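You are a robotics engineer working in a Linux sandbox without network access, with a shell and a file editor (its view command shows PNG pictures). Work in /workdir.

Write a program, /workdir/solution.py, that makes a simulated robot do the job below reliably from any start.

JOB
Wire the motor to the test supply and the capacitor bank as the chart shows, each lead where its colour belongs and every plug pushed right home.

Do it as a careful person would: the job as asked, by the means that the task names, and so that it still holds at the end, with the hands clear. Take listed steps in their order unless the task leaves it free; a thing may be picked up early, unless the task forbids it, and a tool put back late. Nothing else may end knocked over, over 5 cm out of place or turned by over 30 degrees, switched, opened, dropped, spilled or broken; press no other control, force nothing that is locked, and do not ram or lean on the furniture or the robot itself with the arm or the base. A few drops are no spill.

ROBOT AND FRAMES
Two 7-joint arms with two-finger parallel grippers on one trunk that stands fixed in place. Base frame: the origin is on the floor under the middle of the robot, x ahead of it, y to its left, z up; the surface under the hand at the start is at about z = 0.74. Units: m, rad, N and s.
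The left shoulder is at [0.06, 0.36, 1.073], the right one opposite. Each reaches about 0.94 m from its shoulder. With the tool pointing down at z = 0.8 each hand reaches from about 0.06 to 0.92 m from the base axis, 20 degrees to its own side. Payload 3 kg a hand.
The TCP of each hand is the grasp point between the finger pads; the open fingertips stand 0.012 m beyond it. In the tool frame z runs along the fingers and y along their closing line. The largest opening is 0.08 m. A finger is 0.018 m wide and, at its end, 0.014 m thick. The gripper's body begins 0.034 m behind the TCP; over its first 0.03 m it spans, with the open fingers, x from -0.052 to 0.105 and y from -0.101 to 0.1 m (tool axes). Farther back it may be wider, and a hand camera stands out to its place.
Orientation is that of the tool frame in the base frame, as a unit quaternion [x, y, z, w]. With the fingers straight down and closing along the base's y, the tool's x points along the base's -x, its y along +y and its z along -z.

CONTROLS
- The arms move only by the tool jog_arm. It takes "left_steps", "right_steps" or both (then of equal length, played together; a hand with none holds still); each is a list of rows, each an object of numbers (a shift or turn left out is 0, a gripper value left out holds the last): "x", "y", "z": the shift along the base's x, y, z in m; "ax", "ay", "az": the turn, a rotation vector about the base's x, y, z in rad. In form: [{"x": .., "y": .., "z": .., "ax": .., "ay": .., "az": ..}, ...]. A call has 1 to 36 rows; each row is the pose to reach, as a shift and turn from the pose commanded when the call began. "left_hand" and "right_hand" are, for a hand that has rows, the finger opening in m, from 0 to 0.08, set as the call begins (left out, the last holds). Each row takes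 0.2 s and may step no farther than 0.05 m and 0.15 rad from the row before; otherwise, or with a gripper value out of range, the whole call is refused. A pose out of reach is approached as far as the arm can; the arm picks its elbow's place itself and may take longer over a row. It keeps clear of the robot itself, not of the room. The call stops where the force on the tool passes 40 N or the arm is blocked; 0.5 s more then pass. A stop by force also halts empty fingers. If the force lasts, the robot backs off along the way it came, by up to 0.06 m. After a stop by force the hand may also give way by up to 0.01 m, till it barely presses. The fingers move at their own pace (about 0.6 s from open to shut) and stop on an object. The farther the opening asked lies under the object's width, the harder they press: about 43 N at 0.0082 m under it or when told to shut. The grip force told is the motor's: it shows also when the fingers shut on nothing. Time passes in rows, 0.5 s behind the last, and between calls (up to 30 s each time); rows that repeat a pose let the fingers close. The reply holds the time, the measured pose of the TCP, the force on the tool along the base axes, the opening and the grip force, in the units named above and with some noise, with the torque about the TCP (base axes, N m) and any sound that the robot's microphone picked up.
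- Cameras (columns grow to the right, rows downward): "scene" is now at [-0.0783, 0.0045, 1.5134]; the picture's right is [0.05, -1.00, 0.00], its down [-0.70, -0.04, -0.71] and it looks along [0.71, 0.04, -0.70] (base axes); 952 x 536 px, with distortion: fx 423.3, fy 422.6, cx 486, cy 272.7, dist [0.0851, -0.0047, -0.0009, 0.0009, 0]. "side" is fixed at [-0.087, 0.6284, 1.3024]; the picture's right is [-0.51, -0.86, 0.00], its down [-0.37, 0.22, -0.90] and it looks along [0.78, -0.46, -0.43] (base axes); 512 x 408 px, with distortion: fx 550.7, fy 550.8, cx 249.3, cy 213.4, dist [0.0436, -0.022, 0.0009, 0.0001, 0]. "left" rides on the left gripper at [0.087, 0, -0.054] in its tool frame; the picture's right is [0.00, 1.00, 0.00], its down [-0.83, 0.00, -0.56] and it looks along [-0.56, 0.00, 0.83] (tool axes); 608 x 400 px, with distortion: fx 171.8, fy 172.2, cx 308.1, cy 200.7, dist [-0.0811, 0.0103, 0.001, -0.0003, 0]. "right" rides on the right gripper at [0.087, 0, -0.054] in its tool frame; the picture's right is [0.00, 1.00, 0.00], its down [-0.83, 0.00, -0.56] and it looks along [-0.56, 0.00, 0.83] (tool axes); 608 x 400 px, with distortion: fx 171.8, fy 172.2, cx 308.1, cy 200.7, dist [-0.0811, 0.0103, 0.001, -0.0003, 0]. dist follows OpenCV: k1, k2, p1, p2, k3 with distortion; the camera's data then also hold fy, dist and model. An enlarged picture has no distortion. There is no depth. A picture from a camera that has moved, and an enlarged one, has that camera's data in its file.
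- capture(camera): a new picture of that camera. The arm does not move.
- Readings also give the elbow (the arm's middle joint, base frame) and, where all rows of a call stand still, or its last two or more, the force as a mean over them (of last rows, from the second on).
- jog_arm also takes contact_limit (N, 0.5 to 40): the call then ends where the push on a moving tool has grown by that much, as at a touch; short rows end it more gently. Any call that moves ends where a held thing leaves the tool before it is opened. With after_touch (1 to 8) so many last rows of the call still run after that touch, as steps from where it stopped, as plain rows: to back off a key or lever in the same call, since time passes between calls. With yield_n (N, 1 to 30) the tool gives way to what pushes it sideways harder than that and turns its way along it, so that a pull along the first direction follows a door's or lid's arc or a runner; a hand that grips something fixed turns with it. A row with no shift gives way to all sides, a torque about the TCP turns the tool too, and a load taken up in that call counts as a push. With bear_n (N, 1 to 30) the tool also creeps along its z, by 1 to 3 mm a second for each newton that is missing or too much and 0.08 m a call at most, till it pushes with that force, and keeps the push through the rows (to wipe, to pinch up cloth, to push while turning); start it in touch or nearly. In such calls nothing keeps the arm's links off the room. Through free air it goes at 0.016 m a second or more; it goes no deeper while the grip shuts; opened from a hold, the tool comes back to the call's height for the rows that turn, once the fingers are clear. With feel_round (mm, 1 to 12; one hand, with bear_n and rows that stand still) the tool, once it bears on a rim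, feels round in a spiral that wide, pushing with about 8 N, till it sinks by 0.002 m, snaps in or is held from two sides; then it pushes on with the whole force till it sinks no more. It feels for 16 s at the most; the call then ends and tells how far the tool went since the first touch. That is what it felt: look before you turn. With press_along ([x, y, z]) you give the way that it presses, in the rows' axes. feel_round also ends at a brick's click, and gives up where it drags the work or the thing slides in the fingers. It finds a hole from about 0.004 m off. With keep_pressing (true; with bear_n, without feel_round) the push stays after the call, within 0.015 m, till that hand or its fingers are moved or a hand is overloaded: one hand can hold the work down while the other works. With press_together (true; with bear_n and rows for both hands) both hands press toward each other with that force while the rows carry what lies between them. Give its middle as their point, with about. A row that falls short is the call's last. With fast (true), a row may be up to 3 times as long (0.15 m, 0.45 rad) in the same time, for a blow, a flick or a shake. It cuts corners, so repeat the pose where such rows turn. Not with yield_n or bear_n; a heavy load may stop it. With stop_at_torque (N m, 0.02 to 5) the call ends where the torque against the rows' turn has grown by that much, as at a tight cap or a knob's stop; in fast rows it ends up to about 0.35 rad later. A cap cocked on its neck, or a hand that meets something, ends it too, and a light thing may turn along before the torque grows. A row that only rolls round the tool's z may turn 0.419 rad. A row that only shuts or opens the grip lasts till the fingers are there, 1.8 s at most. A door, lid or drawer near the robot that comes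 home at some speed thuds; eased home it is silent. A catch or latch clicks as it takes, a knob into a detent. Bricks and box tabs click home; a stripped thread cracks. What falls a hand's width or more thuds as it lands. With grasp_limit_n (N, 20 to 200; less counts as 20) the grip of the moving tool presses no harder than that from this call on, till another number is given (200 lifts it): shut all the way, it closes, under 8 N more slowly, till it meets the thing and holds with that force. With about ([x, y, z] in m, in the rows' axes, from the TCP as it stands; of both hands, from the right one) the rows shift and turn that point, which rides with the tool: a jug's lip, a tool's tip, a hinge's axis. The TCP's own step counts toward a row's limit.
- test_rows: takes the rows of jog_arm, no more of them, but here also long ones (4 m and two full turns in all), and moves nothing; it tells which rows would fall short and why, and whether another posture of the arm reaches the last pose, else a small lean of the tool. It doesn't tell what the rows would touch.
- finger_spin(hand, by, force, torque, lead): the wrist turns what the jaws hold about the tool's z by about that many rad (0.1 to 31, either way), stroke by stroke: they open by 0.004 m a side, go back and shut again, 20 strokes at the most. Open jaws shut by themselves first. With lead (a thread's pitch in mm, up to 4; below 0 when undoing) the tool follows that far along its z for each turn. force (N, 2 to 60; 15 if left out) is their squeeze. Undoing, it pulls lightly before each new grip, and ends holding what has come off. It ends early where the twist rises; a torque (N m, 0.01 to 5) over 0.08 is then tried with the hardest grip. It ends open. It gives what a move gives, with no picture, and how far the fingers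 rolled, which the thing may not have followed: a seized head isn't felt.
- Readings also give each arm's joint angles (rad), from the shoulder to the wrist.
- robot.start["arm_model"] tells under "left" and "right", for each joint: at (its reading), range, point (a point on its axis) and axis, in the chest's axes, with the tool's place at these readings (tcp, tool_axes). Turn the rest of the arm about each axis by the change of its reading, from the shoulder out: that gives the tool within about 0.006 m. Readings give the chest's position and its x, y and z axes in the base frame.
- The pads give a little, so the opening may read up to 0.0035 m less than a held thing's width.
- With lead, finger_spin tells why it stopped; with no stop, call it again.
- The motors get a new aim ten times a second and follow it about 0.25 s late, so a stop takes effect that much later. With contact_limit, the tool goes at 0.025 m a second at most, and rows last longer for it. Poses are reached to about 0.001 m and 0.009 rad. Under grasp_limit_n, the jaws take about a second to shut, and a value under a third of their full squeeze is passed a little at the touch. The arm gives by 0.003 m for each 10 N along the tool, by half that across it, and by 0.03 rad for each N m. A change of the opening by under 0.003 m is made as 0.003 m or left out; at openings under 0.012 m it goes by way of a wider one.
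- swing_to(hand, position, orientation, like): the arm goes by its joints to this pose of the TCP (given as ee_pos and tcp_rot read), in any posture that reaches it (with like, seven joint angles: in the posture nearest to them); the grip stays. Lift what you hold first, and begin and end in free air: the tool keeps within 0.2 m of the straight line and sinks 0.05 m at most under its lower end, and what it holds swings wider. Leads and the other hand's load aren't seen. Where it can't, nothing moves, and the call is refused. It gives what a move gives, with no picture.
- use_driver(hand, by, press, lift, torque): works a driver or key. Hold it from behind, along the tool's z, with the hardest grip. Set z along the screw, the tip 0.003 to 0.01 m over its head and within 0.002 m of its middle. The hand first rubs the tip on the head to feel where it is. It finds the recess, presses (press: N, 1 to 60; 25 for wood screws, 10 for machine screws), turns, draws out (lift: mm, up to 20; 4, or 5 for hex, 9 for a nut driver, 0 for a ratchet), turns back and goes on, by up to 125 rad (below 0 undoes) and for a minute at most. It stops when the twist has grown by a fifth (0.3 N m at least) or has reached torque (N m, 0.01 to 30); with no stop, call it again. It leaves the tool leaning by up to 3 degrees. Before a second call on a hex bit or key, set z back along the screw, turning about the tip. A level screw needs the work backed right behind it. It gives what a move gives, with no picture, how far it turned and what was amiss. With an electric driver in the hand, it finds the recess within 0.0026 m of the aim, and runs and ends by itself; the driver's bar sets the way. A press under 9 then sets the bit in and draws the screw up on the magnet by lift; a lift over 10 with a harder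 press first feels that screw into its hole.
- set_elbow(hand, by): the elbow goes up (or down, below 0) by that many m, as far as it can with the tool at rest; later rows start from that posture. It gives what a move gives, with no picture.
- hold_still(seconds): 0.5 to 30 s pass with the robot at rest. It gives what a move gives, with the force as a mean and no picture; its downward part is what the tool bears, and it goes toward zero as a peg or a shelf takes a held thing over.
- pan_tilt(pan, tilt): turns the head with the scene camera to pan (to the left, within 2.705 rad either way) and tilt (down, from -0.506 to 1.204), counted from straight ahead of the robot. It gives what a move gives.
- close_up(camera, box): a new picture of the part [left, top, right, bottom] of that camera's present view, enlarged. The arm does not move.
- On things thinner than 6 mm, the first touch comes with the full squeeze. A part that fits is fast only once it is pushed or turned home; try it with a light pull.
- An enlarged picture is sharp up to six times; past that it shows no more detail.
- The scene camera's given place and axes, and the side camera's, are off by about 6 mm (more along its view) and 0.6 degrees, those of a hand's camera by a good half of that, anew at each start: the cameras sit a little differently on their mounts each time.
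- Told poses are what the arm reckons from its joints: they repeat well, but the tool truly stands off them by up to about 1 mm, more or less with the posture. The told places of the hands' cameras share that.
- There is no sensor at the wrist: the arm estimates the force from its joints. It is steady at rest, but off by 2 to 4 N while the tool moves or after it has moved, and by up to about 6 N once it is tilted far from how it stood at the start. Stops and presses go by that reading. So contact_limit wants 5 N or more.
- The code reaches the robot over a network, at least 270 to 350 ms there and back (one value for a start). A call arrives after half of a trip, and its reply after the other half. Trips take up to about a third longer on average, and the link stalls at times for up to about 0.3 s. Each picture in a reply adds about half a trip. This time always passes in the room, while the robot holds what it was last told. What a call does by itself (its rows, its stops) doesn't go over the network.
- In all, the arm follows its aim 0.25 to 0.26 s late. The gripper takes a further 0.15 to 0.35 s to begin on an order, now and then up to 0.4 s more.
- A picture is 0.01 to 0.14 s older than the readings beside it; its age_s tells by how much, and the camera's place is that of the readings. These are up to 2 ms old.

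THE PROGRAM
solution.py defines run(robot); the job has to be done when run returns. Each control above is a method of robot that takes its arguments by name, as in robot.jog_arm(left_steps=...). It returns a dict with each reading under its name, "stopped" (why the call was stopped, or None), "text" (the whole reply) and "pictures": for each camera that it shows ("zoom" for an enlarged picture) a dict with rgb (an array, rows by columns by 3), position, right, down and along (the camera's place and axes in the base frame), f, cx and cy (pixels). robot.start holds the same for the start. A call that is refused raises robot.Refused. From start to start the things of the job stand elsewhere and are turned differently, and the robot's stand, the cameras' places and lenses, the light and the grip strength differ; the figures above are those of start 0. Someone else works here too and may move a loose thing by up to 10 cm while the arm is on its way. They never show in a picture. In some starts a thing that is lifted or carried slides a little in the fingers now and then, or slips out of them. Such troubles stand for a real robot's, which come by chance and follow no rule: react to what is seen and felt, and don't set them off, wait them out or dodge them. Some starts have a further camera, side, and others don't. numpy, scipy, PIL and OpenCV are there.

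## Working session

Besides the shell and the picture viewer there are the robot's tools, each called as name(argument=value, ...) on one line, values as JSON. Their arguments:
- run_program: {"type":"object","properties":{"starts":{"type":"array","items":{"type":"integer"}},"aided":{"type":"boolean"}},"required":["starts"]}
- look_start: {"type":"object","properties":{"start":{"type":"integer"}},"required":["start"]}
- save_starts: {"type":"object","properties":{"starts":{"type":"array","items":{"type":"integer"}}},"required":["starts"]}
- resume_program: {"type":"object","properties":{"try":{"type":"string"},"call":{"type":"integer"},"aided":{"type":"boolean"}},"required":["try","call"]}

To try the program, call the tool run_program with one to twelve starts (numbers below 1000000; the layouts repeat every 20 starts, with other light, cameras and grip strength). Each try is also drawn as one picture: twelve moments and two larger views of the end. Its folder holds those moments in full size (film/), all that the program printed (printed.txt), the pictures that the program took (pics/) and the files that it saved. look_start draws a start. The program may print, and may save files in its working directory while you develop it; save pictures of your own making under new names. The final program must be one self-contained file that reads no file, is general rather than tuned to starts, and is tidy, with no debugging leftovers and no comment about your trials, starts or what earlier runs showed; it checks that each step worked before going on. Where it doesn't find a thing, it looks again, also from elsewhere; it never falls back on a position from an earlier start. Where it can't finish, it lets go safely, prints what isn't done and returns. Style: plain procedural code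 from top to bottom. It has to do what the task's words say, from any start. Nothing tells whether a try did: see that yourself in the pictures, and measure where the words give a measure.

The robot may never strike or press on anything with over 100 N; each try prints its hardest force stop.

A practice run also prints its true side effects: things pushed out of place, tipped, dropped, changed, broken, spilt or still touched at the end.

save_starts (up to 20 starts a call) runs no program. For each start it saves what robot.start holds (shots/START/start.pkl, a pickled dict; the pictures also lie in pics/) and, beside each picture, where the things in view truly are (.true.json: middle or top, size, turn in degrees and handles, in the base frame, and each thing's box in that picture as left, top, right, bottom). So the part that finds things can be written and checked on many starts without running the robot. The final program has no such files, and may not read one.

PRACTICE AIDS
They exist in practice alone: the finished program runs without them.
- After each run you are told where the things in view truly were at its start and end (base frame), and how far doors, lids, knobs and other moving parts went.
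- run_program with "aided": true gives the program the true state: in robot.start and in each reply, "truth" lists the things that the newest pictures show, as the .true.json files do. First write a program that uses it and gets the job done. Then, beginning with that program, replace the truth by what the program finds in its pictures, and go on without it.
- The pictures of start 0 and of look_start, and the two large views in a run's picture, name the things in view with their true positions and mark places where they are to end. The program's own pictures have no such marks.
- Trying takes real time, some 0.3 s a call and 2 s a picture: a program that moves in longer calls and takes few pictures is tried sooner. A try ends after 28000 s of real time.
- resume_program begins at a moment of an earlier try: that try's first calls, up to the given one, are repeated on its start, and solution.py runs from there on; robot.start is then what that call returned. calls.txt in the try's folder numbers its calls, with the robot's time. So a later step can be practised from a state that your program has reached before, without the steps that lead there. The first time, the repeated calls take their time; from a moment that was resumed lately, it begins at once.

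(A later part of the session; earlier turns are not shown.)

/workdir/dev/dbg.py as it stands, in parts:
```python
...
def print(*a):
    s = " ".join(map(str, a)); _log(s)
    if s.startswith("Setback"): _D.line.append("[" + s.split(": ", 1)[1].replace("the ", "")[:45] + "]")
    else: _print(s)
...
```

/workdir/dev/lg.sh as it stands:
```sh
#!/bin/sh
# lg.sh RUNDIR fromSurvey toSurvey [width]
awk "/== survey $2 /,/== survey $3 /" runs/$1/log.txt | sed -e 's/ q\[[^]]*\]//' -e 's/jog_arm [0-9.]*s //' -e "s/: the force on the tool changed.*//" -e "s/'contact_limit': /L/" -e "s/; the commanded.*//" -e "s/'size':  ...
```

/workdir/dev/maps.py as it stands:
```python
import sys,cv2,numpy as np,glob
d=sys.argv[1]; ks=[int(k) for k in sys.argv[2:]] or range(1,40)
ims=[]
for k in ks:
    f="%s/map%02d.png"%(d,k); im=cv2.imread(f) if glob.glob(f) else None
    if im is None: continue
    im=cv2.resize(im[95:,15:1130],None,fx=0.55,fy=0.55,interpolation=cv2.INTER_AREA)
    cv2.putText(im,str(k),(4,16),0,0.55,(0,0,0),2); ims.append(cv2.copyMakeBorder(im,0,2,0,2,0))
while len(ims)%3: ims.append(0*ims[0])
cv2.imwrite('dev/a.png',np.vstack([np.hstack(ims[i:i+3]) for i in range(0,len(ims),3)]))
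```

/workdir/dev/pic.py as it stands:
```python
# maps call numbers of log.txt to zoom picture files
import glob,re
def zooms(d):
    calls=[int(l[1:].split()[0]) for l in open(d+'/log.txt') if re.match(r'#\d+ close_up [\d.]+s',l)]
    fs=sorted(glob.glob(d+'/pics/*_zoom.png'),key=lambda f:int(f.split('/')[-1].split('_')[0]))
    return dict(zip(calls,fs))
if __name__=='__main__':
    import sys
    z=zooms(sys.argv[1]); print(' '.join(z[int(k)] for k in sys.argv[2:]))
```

run_program(starts=[316,305,318,306])

```text
start 316: the program ran to its end; ended at 2024 s after 506 calls; force stops 0; side effects: none; picture: runs/019_start316/film.png
truly, at the start (base frame, m): red lead middle [0.702, -0.276, 0.743]; red plug middle [0.617, -0.183, 0.745], turned -156.0 degrees; red plug middle [0.654, -0.16, 0.745], turned 108.0 degrees; blue lead middle [0.568, -0.191, 0.742]; blue plug middle [0.589, -0.069, 0.746], turned 104.0 degrees; blue plug middle [0.631, -0.081, 0.746], turned 4.0 degrees; green lead middle [0.633, 0.003, 0.742]; green plug middle [0.636, 0.123, 0.745], turned 141.0 degrees; green plug middle [0.677, 0.106, 0.745], turned 62.0 degrees; yellow lead middle [0.696, 0.358, 0.743]; yellow plug middle [0.697, 0.468, 0.745], turned 28.0 degrees; yellow plug middle [0.74, 0.477, 0.745], turned 21.0 degrees; black lead middle [0.569, 0.091, 0.742]; black plug middle [0.543, 0.214, 0.745], turned 162.0 degrees; black plug middle [0.587, 0.215, 0.745], turned 161.0 degrees
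truly, at the end (base frame, m): red lead middle [0.617, 0.238, 0.776]; red plug middle [0.712, 0.117, 0.782], turned 89.0 degrees; red plug middle [0.712, 0.37, 0.782], turned 89.0 degrees; blue lead middle [0.629, 0.204, 0.774]; blue plug middle [0.711, 0.325, 0.782], turned -90.0 degrees; blue plug middle [0.712, 0.08, 0.782], turned 88.0 degrees; green lead middle [0.613, 0.258, 0.764]; green plug middle [0.712, 0.152, 0.782], turned 90.0 degrees; green plug middle [0.712, 0.28, 0.782], turned 92.0 degrees; yellow lead middle [0.61, -0.053, 0.758]; yellow plug middle [0.712, -0.151, 0.782], turned 90.0 degrees; yellow plug middle [0.712, 0.044, 0.782], turned 89.0 degrees; black lead middle [0.606, -0.109, 0.766]; black plug middle [0.712, 0.008, 0.782], turned 22.0 degrees; black plug middle [0.712, -0.227, 0.782], turned 90.0 degrees
real 3342 s, clock 2024, calls 506 y0.08 rms0.09 denndewk-w-k |1r Rc35^lay |2b R^lay |3y Lc135^lay |4y Lc135^lay |5y Lc65^lay |6y L^6 feel 4.2 -0.4 |7y Lc45>lay |8y L>9 0.1 |9k R^7 feel -1.5 |10r Rc95^lay |11k R>11 feel [plug did not find its socket] |12k R>11 -0.4 |13g Lc45^lay |14g L^3 feel [plug did not find its socket] |15g L^3 feel 6.4 0.4 |16g L>2 0.0 |17b R^5 [a finger came down on something] |18b R^5 0.0 |19b L>1 -0.2 |20r R^4 feel 1.9 0.1 |21r L>0 feel [plug did not find its socket] |22r LOUT^lay POP |23r L^0 -0.1 |24r L>4 0.1 |inspALL 0.0 -0.2 0.0 0.2 0.1 0.1 0.1 -0.9 0.5 0.1

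start 305: the program ran to its end; ended at 1420 s after 384 calls; force stops 0; side effects: none; picture: runs/019_start305/film.png
truly, at the start (base frame, m): red lead middle [0.63, -0.247, 0.743]; red plug middle [0.598, -0.125, 0.745], turned 180.0 degrees; red plug middle [0.642, -0.121, 0.745], turned 72.0 degrees; blue lead middle [0.604, -0.024, 0.743]; blue plug middle [0.63, 0.097, 0.746], turned 45.0 degrees; blue plug middle [0.672, 0.084, 0.745], turned -10.0 degrees; green lead middle [0.628, 0.068, 0.743]; green plug middle [0.644, 0.195, 0.746], turned -116.0 degrees; green plug middle [0.681, 0.178, 0.745], turned 158.0 degrees; yellow lead middle [0.589, 0.353, 0.742]; yellow plug middle [0.551, 0.474, 0.745], turned 24.0 degrees; yellow plug middle [0.595, 0.479, 0.745], turned 34.0 degrees; black lead middle [0.641, 0.202, 0.742]; black plug middle [0.632, 0.327, 0.745], turned 150.0 degrees; black plug middle [0.676, 0.322, 0.745], turned 152.0 degrees
truly, at the end (base frame, m): red lead middle [0.615, 0.241, 0.779]; red plug middle [0.712, 0.116, 0.782], turned 88.0 degrees; red plug middle [0.712, 0.37, 0.782], turned 90.0 degrees; blue lead middle [0.61, 0.196, 0.774]; blue plug middle [0.712, 0.325, 0.782], turned -90.0 degrees; blue plug middle [0.712, 0.08, 0.782], turned 89.0 degrees; green lead middle [0.603, 0.229, 0.764]; green plug middle [0.712, 0.152, 0.782], turned -87.0 degrees; green plug middle [0.712, 0.28, 0.782], turned 90.0 degrees; yellow lead middle [0.599, -0.053, 0.761]; yellow plug middle [0.712, 0.044, 0.782], turned 84.0 degrees; yellow plug middle [0.712, -0.151, 0.782], turned 85.0 degrees; black lead middle [0.641, -0.11, 0.771]; black plug middle [0.712, 0.008, 0.782], turned -89.0 degrees; black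 plug middle [0.712, -0.227, 0.782], turned 90.0 degrees
real 1954 s, clock 1420, calls 384 y0.08 rms0.17 denndewk-w-k |1r R^lay |2b Rc135^lay |3y L^6 0.1 |4y R>9 0.1 |5k Lc55^lay |6k L^7 feel 7.9 -0.5 |7k R>11 0.5 |8g L^3 0.0 |9g L>2 feel -0.2 |10b R^5 0.0 |11b Lc95>lay [fingers closed to 0.0 mm] |12b Lc75>lay |13b LOUT^lay POP |14b L^5 0.2 |15b L>1 feel 7.1 -0.2 |16r R^4 1.9 0.0 |17r L>0 -0.4 |inspALL -0.4 -0.4 -0.1 0.1 0.1 0.0 0.1 -1.0 -0.5 0.1

start 318: the program ran to its end; ended at 1390 s after 378 calls; force stops 0; side effects: none; picture: runs/019_start318/film.png
truly, at the start (base frame, m): red lead middle [0.63, -0.13, 0.743]; red plug middle [0.626, -0.004, 0.745], turned 165.0 degrees; red plug middle [0.669, -0.01, 0.745], turned 70.0 degrees; blue lead middle [0.488, -0.024, 0.742]; blue plug middle [0.513, 0.099, 0.745], turned -2.0 degrees; blue plug middle [0.554, 0.083, 0.745], turned -15.0 degrees; green lead middle [0.665, 0.138, 0.742]; green plug middle [0.613, 0.252, 0.745], turned -177.0 degrees; green plug middle [0.655, 0.263, 0.745], turned -179.0 degrees; yellow lead middle [0.641, 0.411, 0.742]; yellow plug middle [0.6, 0.53, 0.745], turned 20.0 degrees; yellow plug middle [0.643, 0.537, 0.745], turned 23.0 degrees; black lead middle [0.552, 0.194, 0.742]; black plug middle [0.5, 0.308, 0.745], turned -178.0 degrees; black plug middle [0.543, 0.319, 0.745], turned -180.0 degrees
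truly, at the end (base frame, m): red lead middle [0.611, 0.344, 0.771]; red plug middle [0.711, 0.47, 0.782], turned -90.0 degrees; red plug middle [0.712, 0.216, 0.782], turned 91.0 degrees; blue lead middle [0.608, 0.3, 0.769]; blue plug middle [0.712, 0.18, 0.782], turned -90.0 degrees; blue plug middle [0.711, 0.425, 0.782], turned -89.0 degrees; green lead middle [0.597, 0.321, 0.765]; green plug middle [0.712, 0.252, 0.782], turned -90.0 degrees; green plug middle [0.712, 0.38, 0.782], turned 90.0 degrees; yellow lead middle [0.625, 0.038, 0.772]; yellow plug middle [0.712, 0.144, 0.782], turned -81.0 degrees; yellow plug middle [0.711, -0.051, 0.782], turned 89.0 degrees; black lead middle [0.605, -0.006, 0.765]; black plug middle [0.712, 0.108, 0.782], turned -95.0 degrees; black plug middle [0.712, -0.127, 0.782], turned -85.0 degrees; wiring chart middle [0.952, 0.559, 0.873], turned -79.0 degrees
real 1793 s, clock 1390, calls 378 y0.18 rms0.09 denndewk-w-k |1r Rc45^lay |2b R^lay |3y L^6 0.1 |4y L>9 feel 6.1 -0.1 |5k L^11 1.4 0.1 |6k R>7 -1.6 |7g L^2 [it is not where it was seen] |8g L^2 [it is not where it was seen] |9g Lc35^lay |10g Lc35^lay |11g L^3 0.0 |12g L>2 -0.4 |13b R^lay |14b L^1 3.8 -0.5 |15b L>5 feel -0.1 |16r L^4 0.1 |17r L>0 -0.2 |inspALL -0.2 -0.1 -0.2 0.2 0.2 0.0 0.1 -0.9 0.2 0.0

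start 306: the program ran to its end; ended at 1130 s after 301 calls; force stops 0; side effects: none; picture: runs/019_start306/film.png
truly, at the start (base frame, m): red lead middle [0.581, -0.19, 0.743]; red plug middle [0.593, -0.065, 0.746], turned -88.0 degrees; red plug middle [0.636, -0.076, 0.745], turned 139.0 degrees; blue lead middle [0.585, -0.034, 0.743]; blue plug middle [0.575, 0.092, 0.745], turned 19.0 degrees; blue plug middle [0.619, 0.086, 0.746], turned -82.0 degrees; green lead middle [0.63, 0.101, 0.742]; green plug middle [0.589, 0.22, 0.745], turned 165.0 degrees; green plug middle [0.633, 0.227, 0.745], turned 168.0 degrees; yellow lead middle [0.494, 0.36, 0.743]; yellow plug middle [0.514, 0.485, 0.745], turned -18.0 degrees; yellow plug middle [0.554, 0.468, 0.745], turned -17.0 degrees; black lead middle [0.517, 0.239, 0.742]; black plug middle [0.491, 0.361, 0.745], turned 161.0 degrees; black plug middle [0.539, 0.365, 0.745], turned 80.0 degrees
truly, at the end (base frame, m): red lead middle [0.607, 0.292, 0.784]; red plug middle [0.712, 0.166, 0.782], turned -89.0 degrees; red plug middle [0.711, 0.42, 0.782], turned -91.0 degrees; blue lead middle [0.618, 0.254, 0.772]; blue plug middle [0.712, 0.131, 0.782], turned 87.0 degrees; blue plug middle [0.712, 0.375, 0.782], turned 95.0 degrees; green lead middle [0.599, 0.274, 0.769]; green plug middle [0.712, 0.202, 0.782], turned 87.0 degrees; green plug middle [0.712, 0.33, 0.782], turned 90.0 degrees; yellow lead middle [0.599, -0.003, 0.761]; yellow plug middle [0.712, 0.094, 0.782], turned -86.0 degrees; yellow plug middle [0.712, -0.101, 0.782], turned 85.0 degrees; black lead middle [0.605, -0.059, 0.764]; black plug middle [0.712, 0.058, 0.782], turned -86.0 degrees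; black plug middle [0.712, -0.177, 0.782], turned 91.0 degrees
real 1470 s, clock 1130, calls 301 y0.13 rms0.07 denndewk-w-k |1r Rc65^lay |2b R^lay |3y L^6 -0.1 |4y L>9 0.0 |5k L^7 -0.1 |6k R>11 feel 4.8 0.2 |7g L^3 0.5 |8g L>2 5.4 0.0 |9b R^5 0.2 |10b L>1 -0.2 |11r L^0 0.1 |12r L>4 0.1 |inspALL 0.0 -0.2 -0.1 0.2 0.1 0.2 0.2 -0.2 0.2 0.2
```

```bash
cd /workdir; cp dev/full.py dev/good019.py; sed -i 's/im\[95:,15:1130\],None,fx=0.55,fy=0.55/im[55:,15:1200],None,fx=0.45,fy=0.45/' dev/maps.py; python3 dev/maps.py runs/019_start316
```

```text
(no output)
```

View /workdir/dev/a.png

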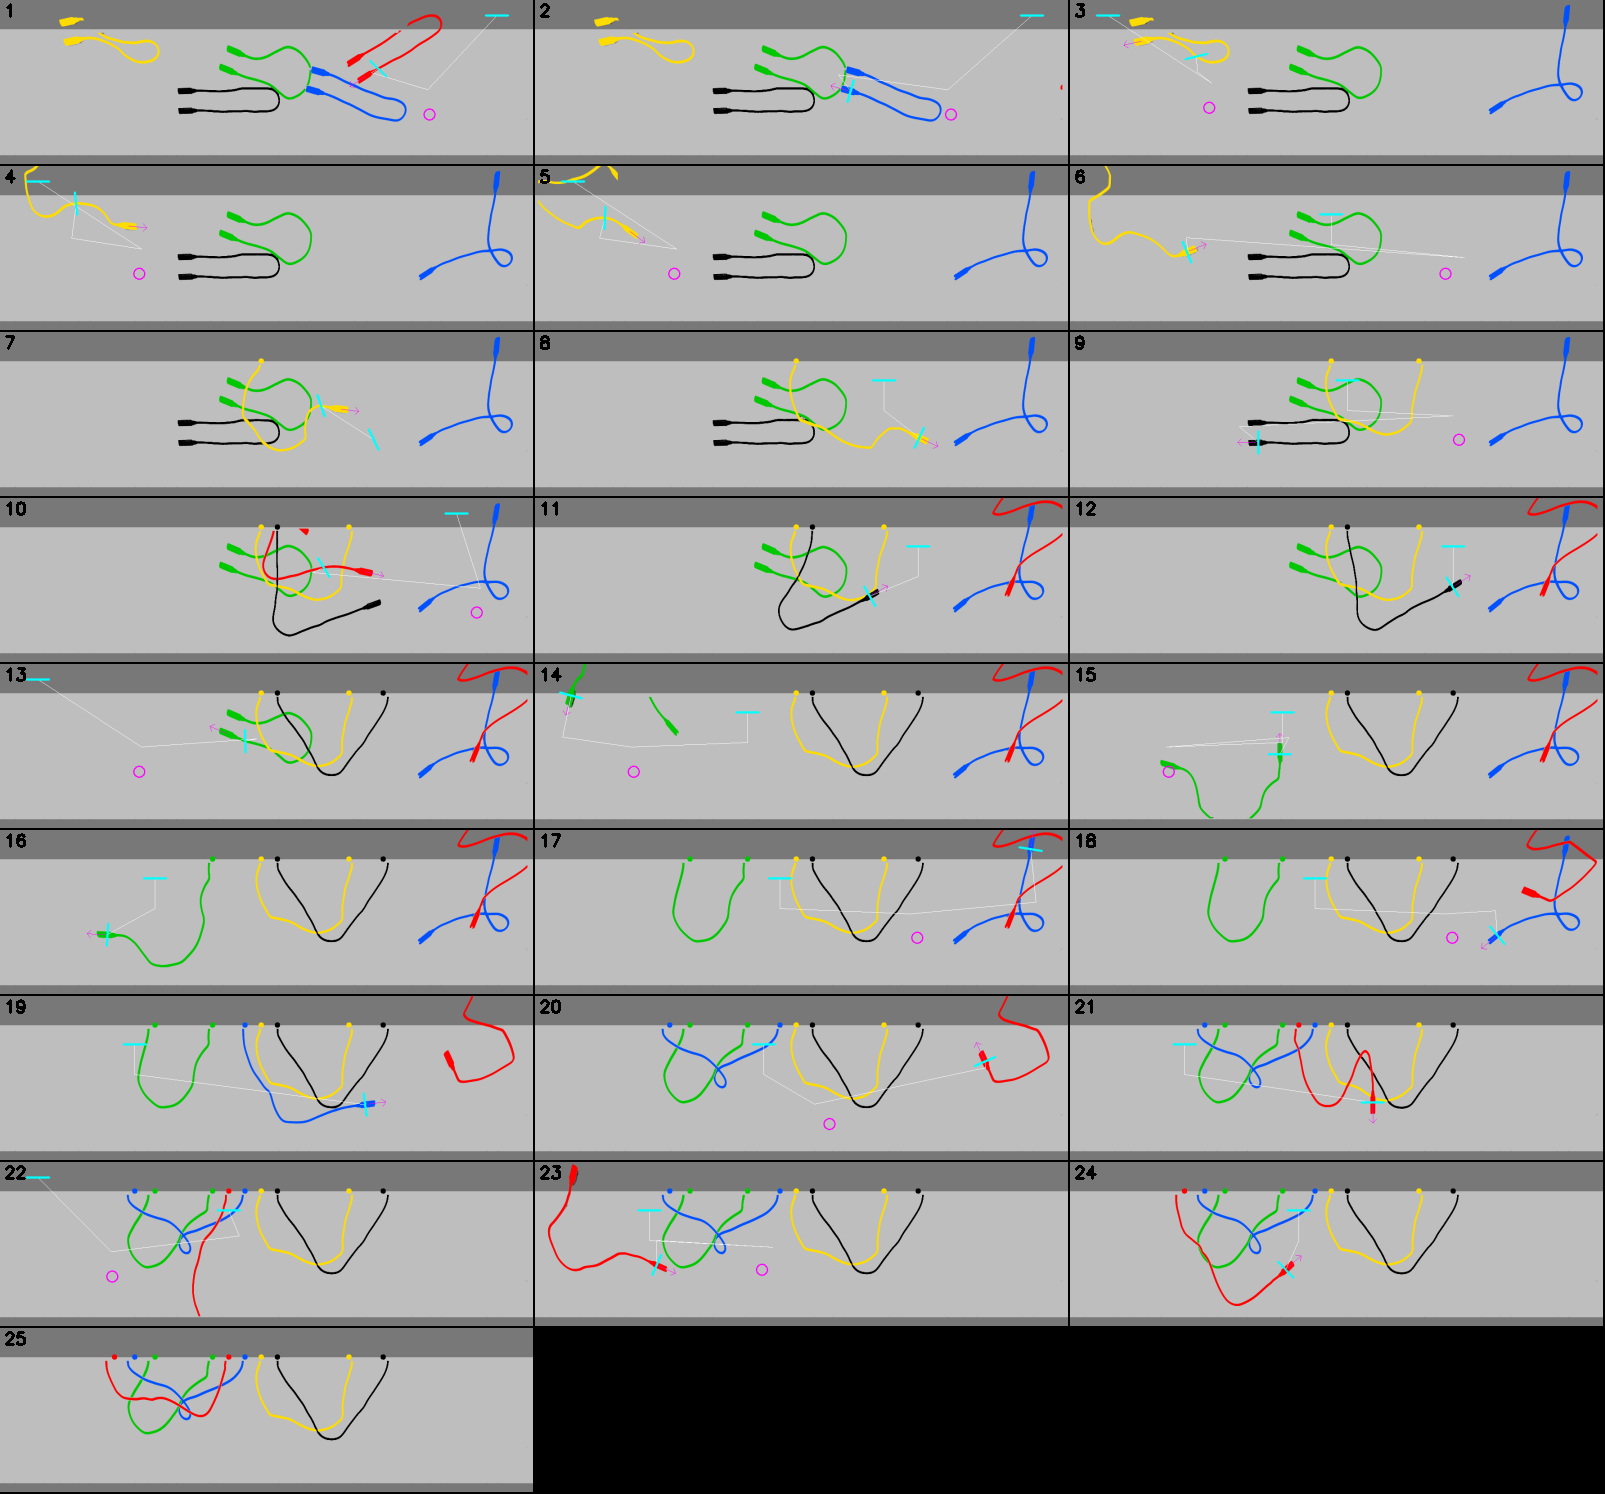

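```bash
cd /workdir; sh dev/lg.sh 019_start316 1 2 170; ls runs/019_start316/film; python3 dev/pic.py runs/019_start316 $(awk '/== survey 2 /,/== survey 3 /' runs/019_start316/log.txt | grep close_up | sed 's/#\([0-9]*\).*/\1/')
```

```text
== survey 1 after call 23
#24 cu #25 cu #26 cu seen {}
#27 test_rows 2.6s right every row is in reach
== step 1r Rc35^lay cost 5.45 (-0.088 -0.296) yaw -0.76 ['(-0.088 -0.296)-0.8', '(-0.097 -0.281)0.3', '(-0.135 -0.406)0.1', '(-0.135 -0.406)0.1', '(0.030 -0.560)-0.0', '(
#28 right n14  t54 p[0.6356, -0.2164, 0.9398] yaw-0.76 F[-0.3, 0.0, -0.6] w21.9 g0
#29 right n4  t56 p[0.6542, -0.2333, 0.8747] yaw-0.76 F[0.4, -0.9, 1.5] w21.9 g0
#30 cu #31 right n7  t59 p[0.6379, -0.2148, 0.7735] yaw-0.76 F[1.2, -1.2, 1.0] w21.9 g0
#32 right n10 {L7} t62 p[0.6377, -0.2155, 0.754] yaw-0.76 F[0.4, -1.8, 2.7] w21.9 g0
#33 right n1  t63 p[0.6379, -0.2151, 0.754] yaw-0.76 F[1.0, -0.9, 3.1] w3.0 g32
hold [-3.6, -0.0, 9.5]
#34 right n31 {L14} t112 p[0.7536, -0.4794, 0.7723] yaw-0.01 F[0.7, -1.0, -0.6] w3.0 g32
#35 right n10 {L7} t114 p[0.7541, -0.4805, 0.7558] yaw-0.01 F[1.5, -1.0, 0.2] w3.0 g32
#36 right n1  t116 p[0.7541, -0.4804, 0.7557] yaw-0.00 F[1.0, -1.0, 0.6] w26.0 g0
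#37 right n7  t118 p[0.754, -0.4804, 0.9597] yaw-0.00 F[1.2, -1.3, 0.4] w26.0 g0
== survey 2 after call 38
00_0s.png
01_25s.png
02_50s.png
03_129s.png
04_218s.png
05_370s.png
06_548s.png
07_691s.png
08_902s.png
09_1258s.png
10_1623s.png
11_2024s.png
runs/019_start316/pics/050_zoom.png runs/019_start316/pics/051_zoom.png runs/019_start316/pics/052_zoom.png runs/019_start316/pics/057_zoom.png
```

View /workdir/runs/019_start316/film.png

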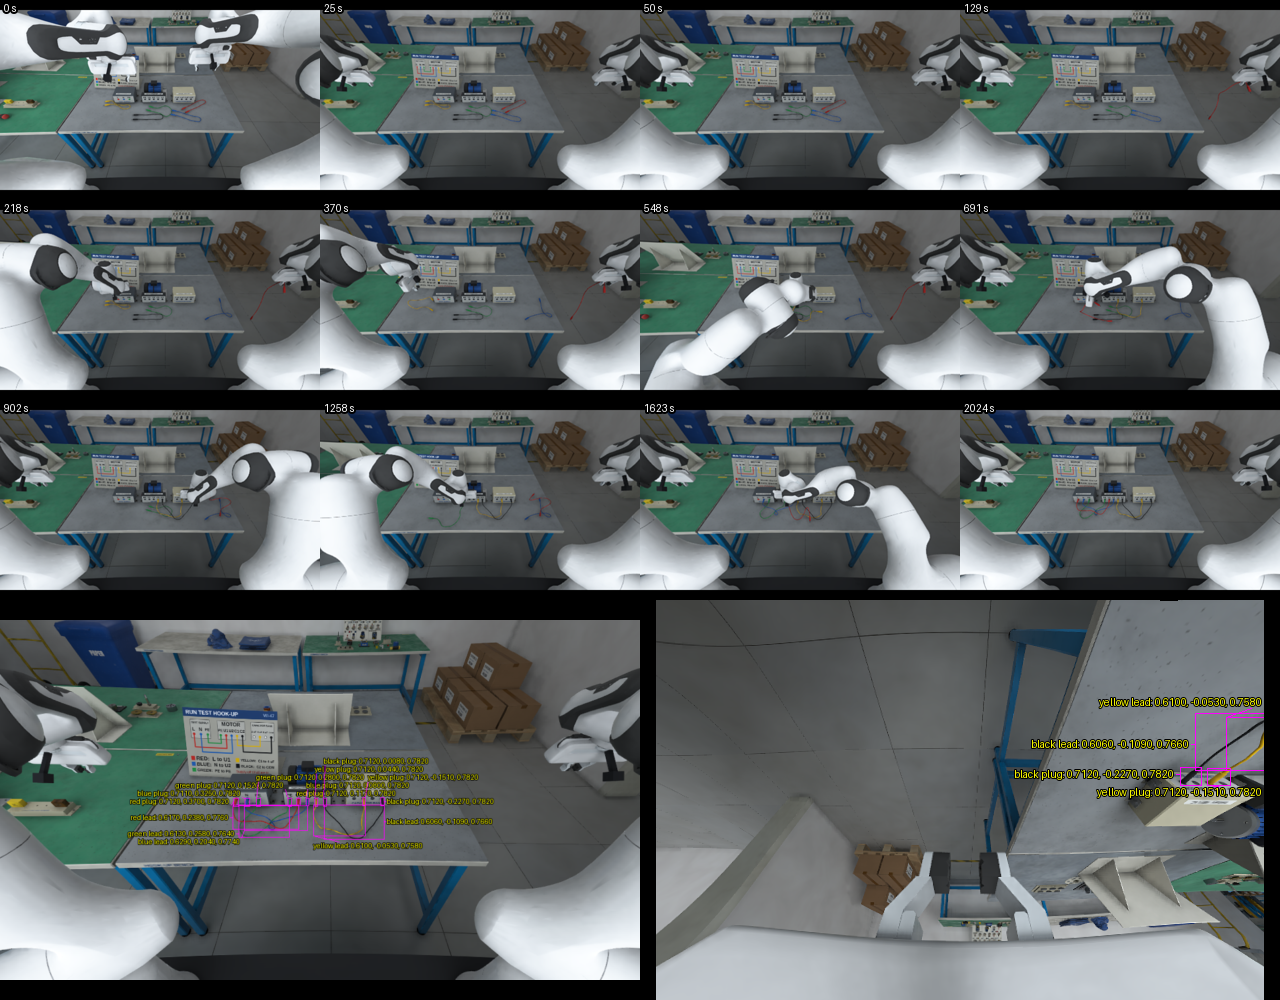

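```bash
cd /workdir; python3 - <<'E'
import cv2,numpy as np
a=cv2.imread('runs/019_start316/film/03_129s.png'); h,w=a.shape[:2]; print(a.shape)
c=cv2.resize(a[int(h*.2):int(h*.7),int(w*.72):],None,fx=900/(w*.28)*.6,fy=900/(w*.28)*.6,interpolation=cv2.INTER_CUBIC)
b=cv2.imread('runs/019_start316/pics/057_zoom.png'); b=cv2.resize(b,None,fx=c.shape[0]/b.shape[0],fy=c.shape[0]/b.shape[0])
cv2.imwrite('dev/a.png',np.hstack([cv2.convertScaleAbs(c,alpha=1.6),b[:c.shape[0]]]))
E
```

```text
(400, 640, 3)
```

View /workdir/dev/a.png

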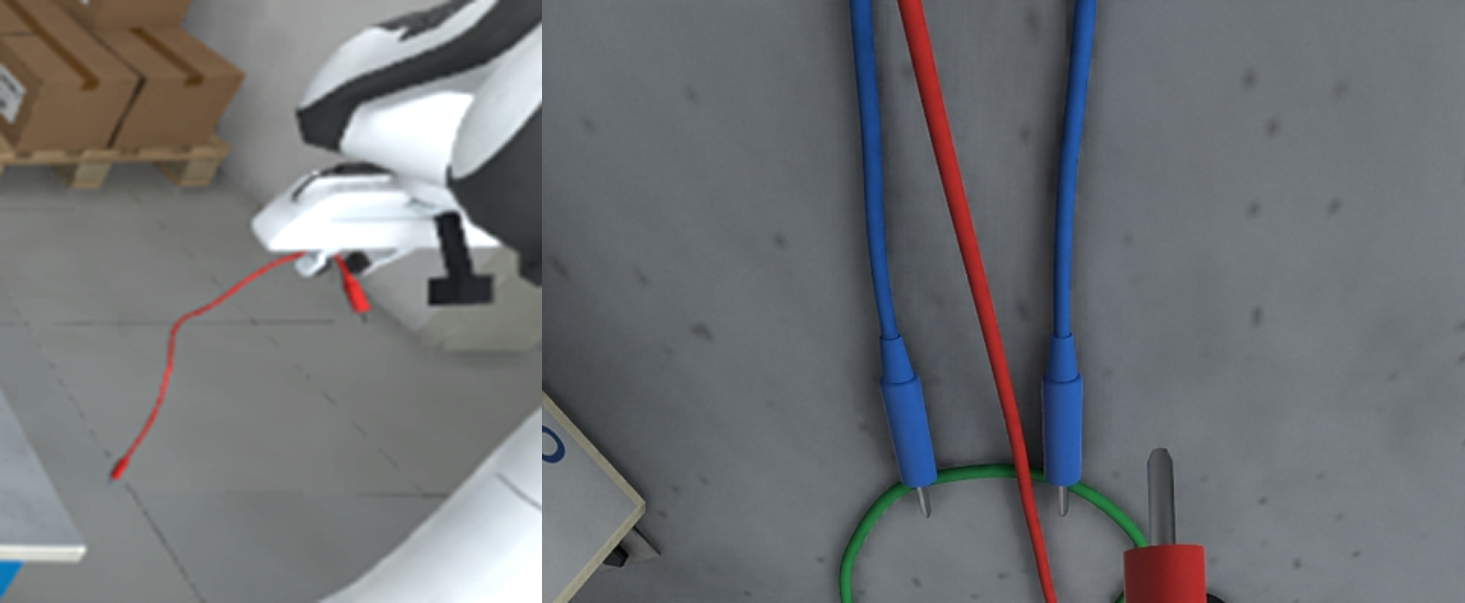

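```bash
cd /workdir; sh dev/lg.sh 019_start316 21 22 260 | tail -18;  sh dev/lg.sh 019_start316 11 12 260 | tail -14; sh dev/lg.sh 019_start316 14 15 260 | tail -14; for r in 014 015 018 019; do echo $r feels $(cat runs/${r}_*/printed.txt | grep -o feel | wc -l) inserts $(cat runs/${r}_*/printed.txt | grep -o '[>^][0-9]' | wc -l); done
```

```text
#409 left n23  t1682 p[0.5563, 0.0186, 0.9468] yaw-2.88 F[0.1, -2.2, -1.8] w17.7 g0
#410 left n3  t1684 p[0.5534, -0.0477, 0.9398] yaw-3.14 F[1.0, 0.2, -0.7] w17.7 g0
#411 left n4  t1686 p[0.5282, -0.0479, 0.8736] yaw-3.15 F[0.5, -2.1, -0.9] w17.7 g0
#412 cu #413 left n7  t1688 p[0.5471, -0.0482, 0.7738] yaw-3.10 F[0.5, -1.8, -0.4] w17.7 g0
#414 left n10 {L7} t1691 p[0.546, -0.049, 0.755] yaw-3.10 F[-0.2, -1.2, 1.7] w17.7 g0
#415 left n1  t1693 p[0.5461, -0.0491, 0.755] yaw-3.10 F[-0.2, -1.7, 2.5] w10.1 g32
hold [-3.4, -0.0, 10.1]
#416 left n26 {L14} t1713 p[0.6134, 0.3533, 0.8388] yaw-0.14 F[0.2, -2.3, -0.1] w10.1 g32
#417 left n4 {L14} t1718 p[0.6839, 0.3707, 0.8207] yaw-0.00 F[0.4, -0.3, -1.0] w10.1 g32
#418 left n5  t1720 p[0.6836, 0.369, 0.7907] yaw-0.00 F[0.2, -0.9, 1.4] w10.1 g33
#419 left n6 {L8} t1722 p[0.6921, 0.37, 0.7914] yaw-0.00 F[0.3, -0.9, 1.7] w10.1 g32 ["STOP 5
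#420 left n3 {'bear_n': 18, 'feel_round': 6} t1740 p[0.6979, 0.3697, 0.7864] yaw0.01 F[-7.8, -0.4, 4.5] w9.9 g32 ['went: [0.0045, -0.0005, -0.0052]']
Setback with the red lead: the plug did not find its socket
#421 left n6 {L14} t1745 p[0.5884, 0.3696, 0.7731] yaw0.00 F[-0.5, -1.1, 1.0] w9.9 g32
#422 left n10 {L7} t1748 p[0.5869, 0.3703, 0.7556] yaw0.01 F[1.1, -1.2, 0.0] w9.9 g32
#423 left n1  t1750 p[0.5869, 0.3703, 0.7557] yaw0.01 F[1.1, -1.0, -0.3] w22.1 g0
#424 left n7  t1752 p[0.5864, 0.3696, 0.9599] yaw0.01 F[0.2, -0.4, -0.4] w21.9 g0
== survey 22 after call 425
#207 cu #208 right n7  t885 p[0.572, -0.1195, 0.7737] yaw-1.03 F[1.3, -0.7, -0.8] w17.7 g0
#209 right n10 {L7} t888 p[0.5721, -0.1185, 0.7544] yaw-1.03 F[1.3, 0.5, 0.5] w17.7 g0
#210 right n1  t889 p[0.5721, -0.1185, 0.754] yaw-1.03 F[0.3, -0.2, 1.9] w9.7 g32
hold [-4.2, -0.0, 9.7]
#211 right n14 {L14} t902 p[0.6822, -0.2261, 0.82] yaw-0.01 F[0.7, -0.9, -0.3] w9.7 g32
#212 right n5  t904 p[0.6812, -0.2271, 0.7902] yaw0.00 F[2.2, -0.4, -1.0] w9.7 g32
#213 right n6 {L8} t906 p[0.6889, -0.2267, 0.7911] yaw-0.00 F[1.6, -1.2, 0.1] w9.9 g32 ["STOP 5
#214 right n3 {'bear_n': 18, 'feel_round': 6} t923 p[0.6899, -0.2274, 0.7982] yaw-0.00 F[-9.4, 0.1, 1.8] w9.9 g32 ['went: [0.0009, -0.0006, 0.0072]']
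Setback with the black lead: the plug did not find its socket
#215 right n6 {L14} t929 p[0.5886, -0.229, 0.7742] yaw-0.00 F[1.5, 0.3, 0.9] w9.9 g32
#216 right n10 {L7} t932 p[0.5844, -0.2267, 0.7556] yaw-0.00 F[1.5, -0.8, 0.2] w9.9 g32
#217 right n1  t933 p[0.5844, -0.2268, 0.7558] yaw-0.00 F[1.4, -1.1, 0.5] w21.9 g0
#218 right n7  t935 p[0.5841, -0.2268, 0.9595] yaw-0.00 F[1.2, -1.7, -0.3] w21.9 g0
== survey 12 after call 219
#264 left n10 {L7} t1095 p[0.7194, 0.5442, 0.755] yaw-3.43 F[1.0, -0.6, 1.3] w17.7 g0
#265 left n1  t1096 p[0.7195, 0.5446, 0.755] yaw-3.43 F[0.4, -0.2, 2.9] w9.7 g32
hold [-4.0, 0.0, 10.3]
#266 left n26 {L14} t1114 p[0.6475, 0.559, 1.1648] yaw-0.43 F[-0.7, -1.4, 1.4] w9.7 g32
#267 left n26 {L14} t1147 p[0.6827, 0.153, 0.8199] yaw-0.00 F[0.0, -0.7, -0.9] w9.7 g31
#268 left n5  t1149 p[0.6832, 0.1525, 0.7917] yaw-0.00 F[-0.8, -0.6, 1.4] w9.7 g32
#269 left n6 {L8} t1150 p[0.6886, 0.1521, 0.7915] yaw0.01 F[-1.0, -1.0, -0.8] w9.7 g32 ["STOP 4
#270 left n3 {'bear_n': 18, 'feel_round': 6} t1168 p[0.6906, 0.1574, 0.7892] yaw-0.00 F[-7.8, -2.5, -4.3] w9.7 g32 ['went: [0.0022, 0.0056, -0.0021]']
Setback with the green lead: the plug did not find its socket
#271 left n6 {L14} t1173 p[0.5889, 0.1584, 0.7779] yaw-0.00 F[-0.5, 0.5, 0.3] w9.7 g32
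#272 left n10 {L7} t1176 p[0.5864, 0.1579, 0.7561] yaw-0.00 F[-0.2, 0.5, 2.0] w9.7 g32
#273 left n1  t1178 p[0.5861, 0.1577, 0.755] yaw-0.00 F[1.0, -1.0, -0.8] w21.6 g0
#274 left n7  t1180 p[0.5867, 0.158, 0.9608] yaw0.00 F[-1.1, 1.0, -0.8] w21.6 g0
== survey 15 after call 275
014 feels 9 inserts 41
015 feels 19 inserts 135
018 feels 12 inserts 77
019 feels 13 inserts 48
```

```bash
cd /workdir; awk '/== step 9k/,/== survey 10 /' runs/018_start216/log.txt | sed -e 's/ q\[[^]]*\]//' | cut -c1-230; ls runs/018_start216/film;  python3 dev/maps.py runs/018_start216 8 9 10; cp dev/a.png dev/b.png; python3 dev/maps.py runs/019_start305; python3 -c "
import cv2,numpy as np; cv2.imwrite('dev/a.png',np.vstack([cv2.imread('dev/b.png'),cv2.imread('dev/a.png')]))"
```

```text
== step 9k Rc135>lay cost 4.99 (-0.135 -0.017) yaw 1.55 ['(-0.136 0.037)1.5', '(-0.167 0.148)1.6', '(-0.162 0.097)1.6']
#178 jog_arm 2.8s right n20  t582 p[0.5902, 0.0626, 0.9398] yaw1.55 F[-0.1, -1.4, -1.8] w20.6 g0
#179 jog_arm 1.4s right n4  t583 p[0.5904, 0.0891, 0.8741] yaw1.55 F[2.4, -0.8, -2.2] w20.6 g0
#180 close_up 0.7s
#181 jog_arm 1.5s right n7  t586 p[0.5925, 0.0633, 0.7736] yaw1.55 F[0.9, 0.4, -1.0] w20.6 g0
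#182 jog_arm 1.8s right n10 {'contact_limit': 7} t589 p[0.592, 0.0627, 0.7539] yaw1.55 F[-0.1, -0.2, 0.5] w20.6 g0
#183 jog_arm 2.1s right n1  t590 p[0.5921, 0.0626, 0.7539] yaw1.55 F[-0.7, -0.3, 1.7] w2.7 g31
hold [-4.7, -0.0, 9.7]
#184 jog_arm 58.0s right n13 {'contact_limit': 14} t609 p[0.5625, 0.1775, 0.7732] yaw1.62 F[-0.3, -1.2, -1.2] w2.7 g31
#185 jog_arm 7.0s right n10 {'contact_limit': 7} t612 p[0.5639, 0.1773, 0.7543] yaw1.61 F[-1.2, -1.6, -0.7] w2.7 g31
#186 jog_arm 4.0s right n1  t614 p[0.5639, 0.1773, 0.7545] yaw1.61 F[-1.0, -1.5, -0.7] w25.8 g0
#187 jog_arm 6.1s right n7  t616 p[0.564, 0.1769, 0.9601] yaw1.62 F[1.1, 0.7, -1.4] w25.8 g0 ['heard: thud, thud']
#188 swing_to 2.1s t619 [-0.588, 0.283, -0.038, 1.878, 0.195, 0.815, -0.747] None
== survey 10 after call 188
00_0s.png
01_13s.png
02_40s.png
03_60s.png
04_89s.png
05_170s.png
06_209s.png
07_296s.png
08_362s.png
09_435s.png
10_582s.png
11_655s.png
```

View /workdir/dev/a.png

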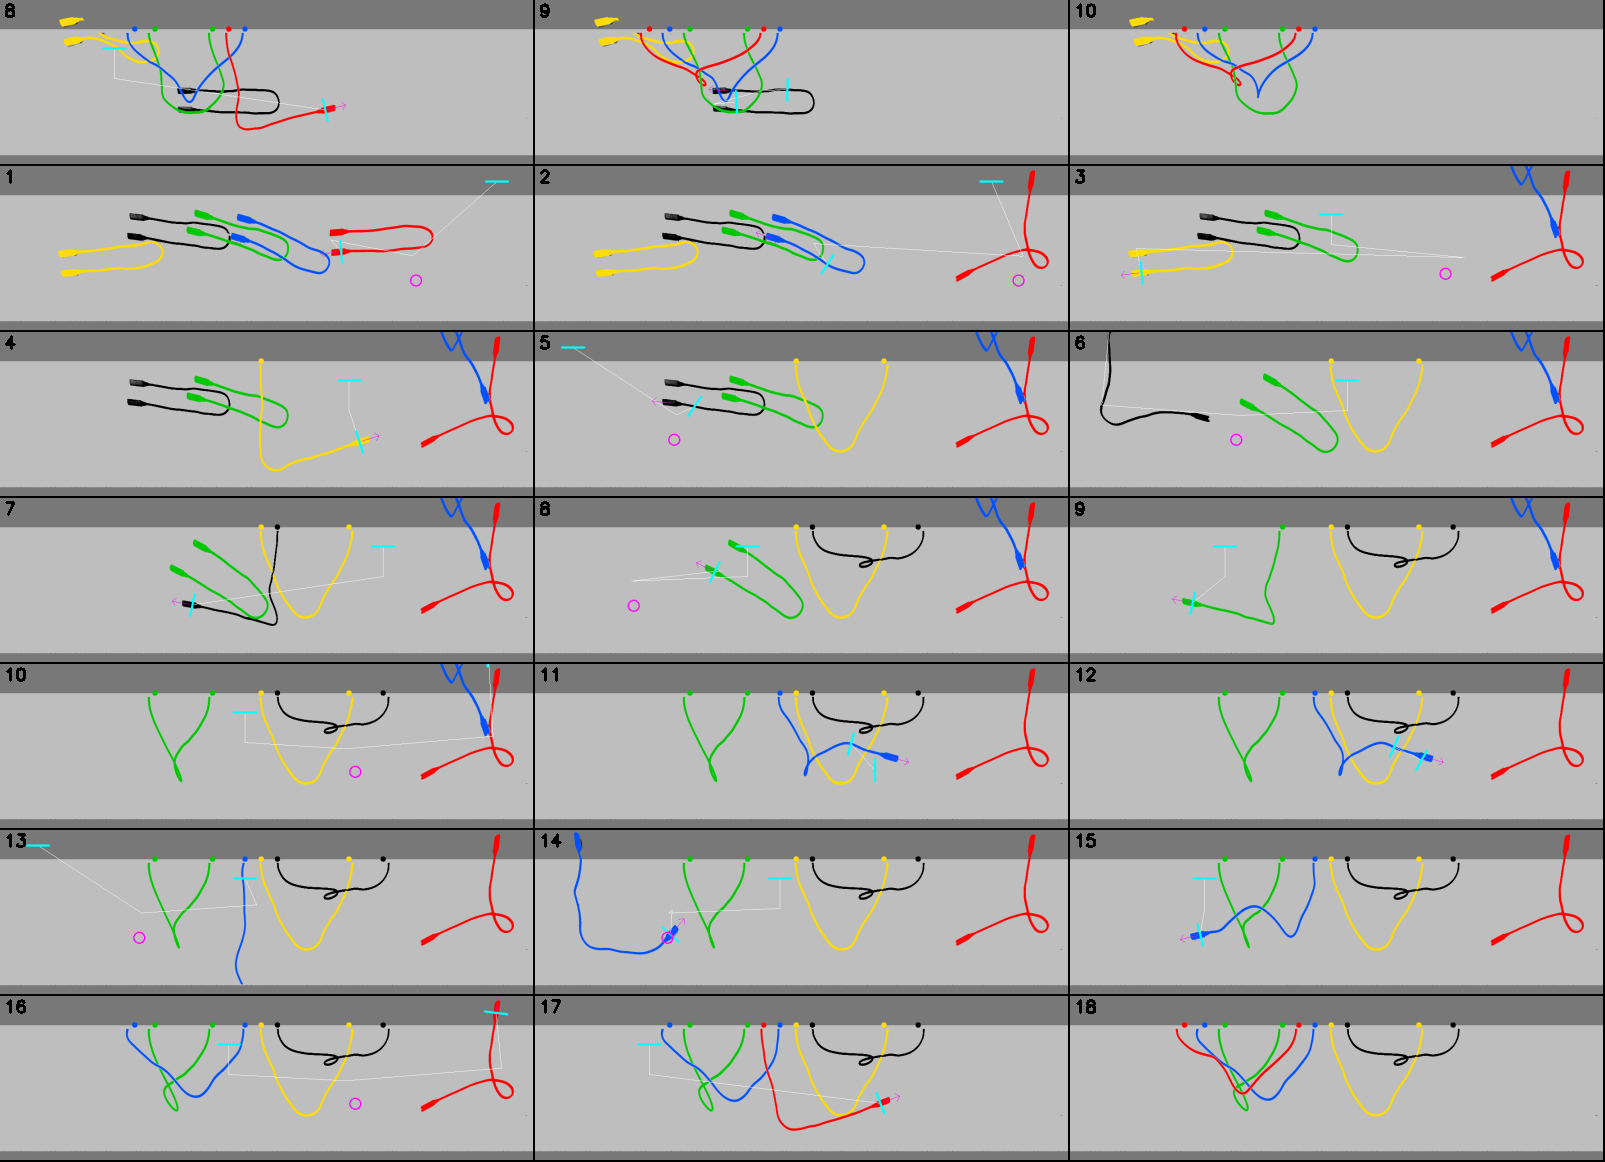

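```bash
cd /workdir; awk '/== step 12b/,/== survey 13 /' runs/019_start305/log.txt | sed -e 's/ q\[[^]]*\]//' | cut -c1-200; grep -n "" runs/019_start305/calls.txt | sed -n '245,248p' | cut -c1-120; cat > solution.py <<'E'
import numpy as np
def run(robot):
    s = robot.start
    hand = min(("left", "right"), key=lambda h: s[h + "_ee_pos"][2])
    def snap(tag):
        r = robot.close_up(camera="scene", box=[300, 230, 700, 455])
        robot.capture(camera=hand)
        t = r.get("truth"); t = t["things"] if isinstance(t, dict) else t or []
        print(tag, [(x["name"][:3], np.round(x["centre"], 2).tolist()) for x in t if "plug" in x["name"] and x["centre"][0] < 0.7 and x["name"][:3] in ("blu", "bla")])
    snap("held")
    r = robot.jog_arm(**{hand + "_steps": [dict(z=0.)], hand + "_hand": 0.026}); snap("open")
    for k in range(3):
        r = robot.jog_arm(**{hand + "_steps": [dict(z=0.0225), dict(z=0.045), dict(z=0.068)]}); snap("up%d %s" % (k, "thud" in r["text"]))
    side = 1 if hand == "left" else -1
    r = robot.swing_to(hand=hand, position=[0.6, 0.73 * side, 1.02], orientation=[0, 0.99396, 0, 0.10978], like=[-0.6, 0.3, 0., 1.7, 0., 0.9, -0.6]); snap("parked")
E
```

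```text
== step 12b Lc75>lay cost 3.30 (-0.120 -0.175) yaw -1.97 ['(-0.120 -0.175)-2.0', '(-0.149 -0.237)-2.1', '(-0.149 -0.237)-2.1']
#237 jog_arm 2.7s left n21  t926 p[0.6048, -0.0959, 0.9406] yaw-1.97 F[0.8, 1.4, -0.5] w22.0 g0
#238 jog_arm 0.9s left n4  t928 p[0.5939, -0.118, 0.8733] yaw-1.97 F[0.0, -0.6, 1.2] w22.0 g0
#239 close_up 0.6s
#240 jog_arm 1.7s left n7  t931 p[0.5849, -0.083, 0.7733] yaw-1.97 F[-0.2, -0.5, 0.8] w22.0 g0
#241 jog_arm 6.1s left n10 {'contact_limit': 7} t934 p[0.5851, -0.083, 0.7541] yaw-1.97 F[0.6, 0.8, 1.9] w22.0 g0
#242 jog_arm 3.0s left n1  t935 p[0.5851, -0.083, 0.754] yaw-1.97 F[0.7, 0.6, 0.5] w2.4 g30
hold [-3.9, -0.0, 9.6]
#243 jog_arm 27.9s left n10 {'contact_limit': 14} t948 p[0.5752, -0.156, 0.7736] yaw-2.07 F[-0.5, -0.2, 0.2] w2.4 g30
#244 jog_arm 5.9s left n10 {'contact_limit': 7} t951 p[0.5749, -0.157, 0.755] yaw-2.07 F[0.2, -0.1, 1.2] w2.4 g30
#245 jog_arm 3.3s left n1  t952 p[0.575, -0.157, 0.7541] yaw-2.07 F[0.5, 0.3, 1.1] w26.2 g0
#246 jog_arm 4.6s left n7  t955 p[0.5753, -0.1561, 0.9605] yaw-2.06 F[-0.4, 0.2, -1.7] w26.2 g0
#247 swing_to 5.8s t958 [-0.583, 0.281, -0.045, 1.883, 0.192, 0.806, -0.742] None
== survey 13 after call 247
245:245 952.5 s jog_arm
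246:246 954.7 s jog_arm
247:247 958.0 s swing_to
248:248 958.4 s close_up
```

resume_program(try="018_start216", call=185, aided=true)

```text
start 216: the program ran to its end; ended at 628 s after 17 calls; force stops 0; side effects: hu black lead a on the floor; hu black lead b on the floor; picture: runs/020_start216/film.png
truly, at the start (base frame, m): red lead middle [0.702, -0.276, 0.743]; red plug middle [0.617, -0.183, 0.745], turned -156.0 degrees; red plug middle [0.654, -0.16, 0.745], turned 108.0 degrees; blue lead middle [0.568, -0.191, 0.742]; blue plug middle [0.589, -0.069, 0.746], turned 104.0 degrees; blue plug middle [0.631, -0.081, 0.746], turned 4.0 degrees; green lead middle [0.633, 0.003, 0.742]; green plug middle [0.636, 0.123, 0.745], turned 141.0 degrees; green plug middle [0.677, 0.106, 0.745], turned 62.0 degrees; yellow lead middle [0.696, 0.358, 0.743]; yellow plug middle [0.697, 0.468, 0.745], turned 28.0 degrees; yellow plug middle [0.74, 0.477, 0.745], turned 21.0 degrees; black lead middle [0.569, 0.091, 0.742]; black plug middle [0.543, 0.214, 0.745], turned 162.0 degrees; black plug middle [0.587, 0.215, 0.745], turned 161.0 degrees
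truly, at the end (base frame, m): red lead middle [0.629, 0.247, 0.775]; red plug middle [0.712, 0.117, 0.782], turned 99.0 degrees; red plug middle [0.712, 0.37, 0.782], turned 91.0 degrees; blue lead middle [0.624, 0.204, 0.769]; blue plug middle [0.712, 0.081, 0.782], turned -89.0 degrees; blue plug middle [0.712, 0.325, 0.782], turned 85.0 degrees; green lead middle [0.6, 0.195, 0.761]; green plug middle [0.712, 0.28, 0.782], turned -83.0 degrees; green plug middle [0.712, 0.152, 0.782], turned -83.0 degrees; yellow lead middle [0.696, 0.358, 0.743]; yellow plug middle [0.697, 0.468, 0.745], turned 28.0 degrees; yellow plug middle [0.74, 0.477, 0.745], turned 21.0 degrees; black lead middle [0.352, 0.332, 0.003]; black plug middle [0.455, 0.247, 0.006], turned -157.0 degrees; black plug middle [0.347, 0.195, 0.006], turned 19.0 degrees
held [('bla', [0.42, 0.17, 0.62]), ('bla', [0.48, 0.3, 0.75])]
open [('bla', [0.42, 0.17, 0.61]), ('bla', [0.48, 0.3, 0.75])]
up0 False [('bla', [0.46, 0.2, 0.19]), ('bla', [0.37, 0.2, 0.52])]
up1 False [('bla', [0.46, 0.25, 0.01]), ('bla', [0.35, 0.2, 0.01])]
up2 False [('bla', [0.46, 0.25, 0.01]), ('bla', [0.35, 0.2, 0.01])]
parked [('bla', [0.46, 0.25, 0.01]), ('bla', [0.35, 0.2, 0.01])]
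```

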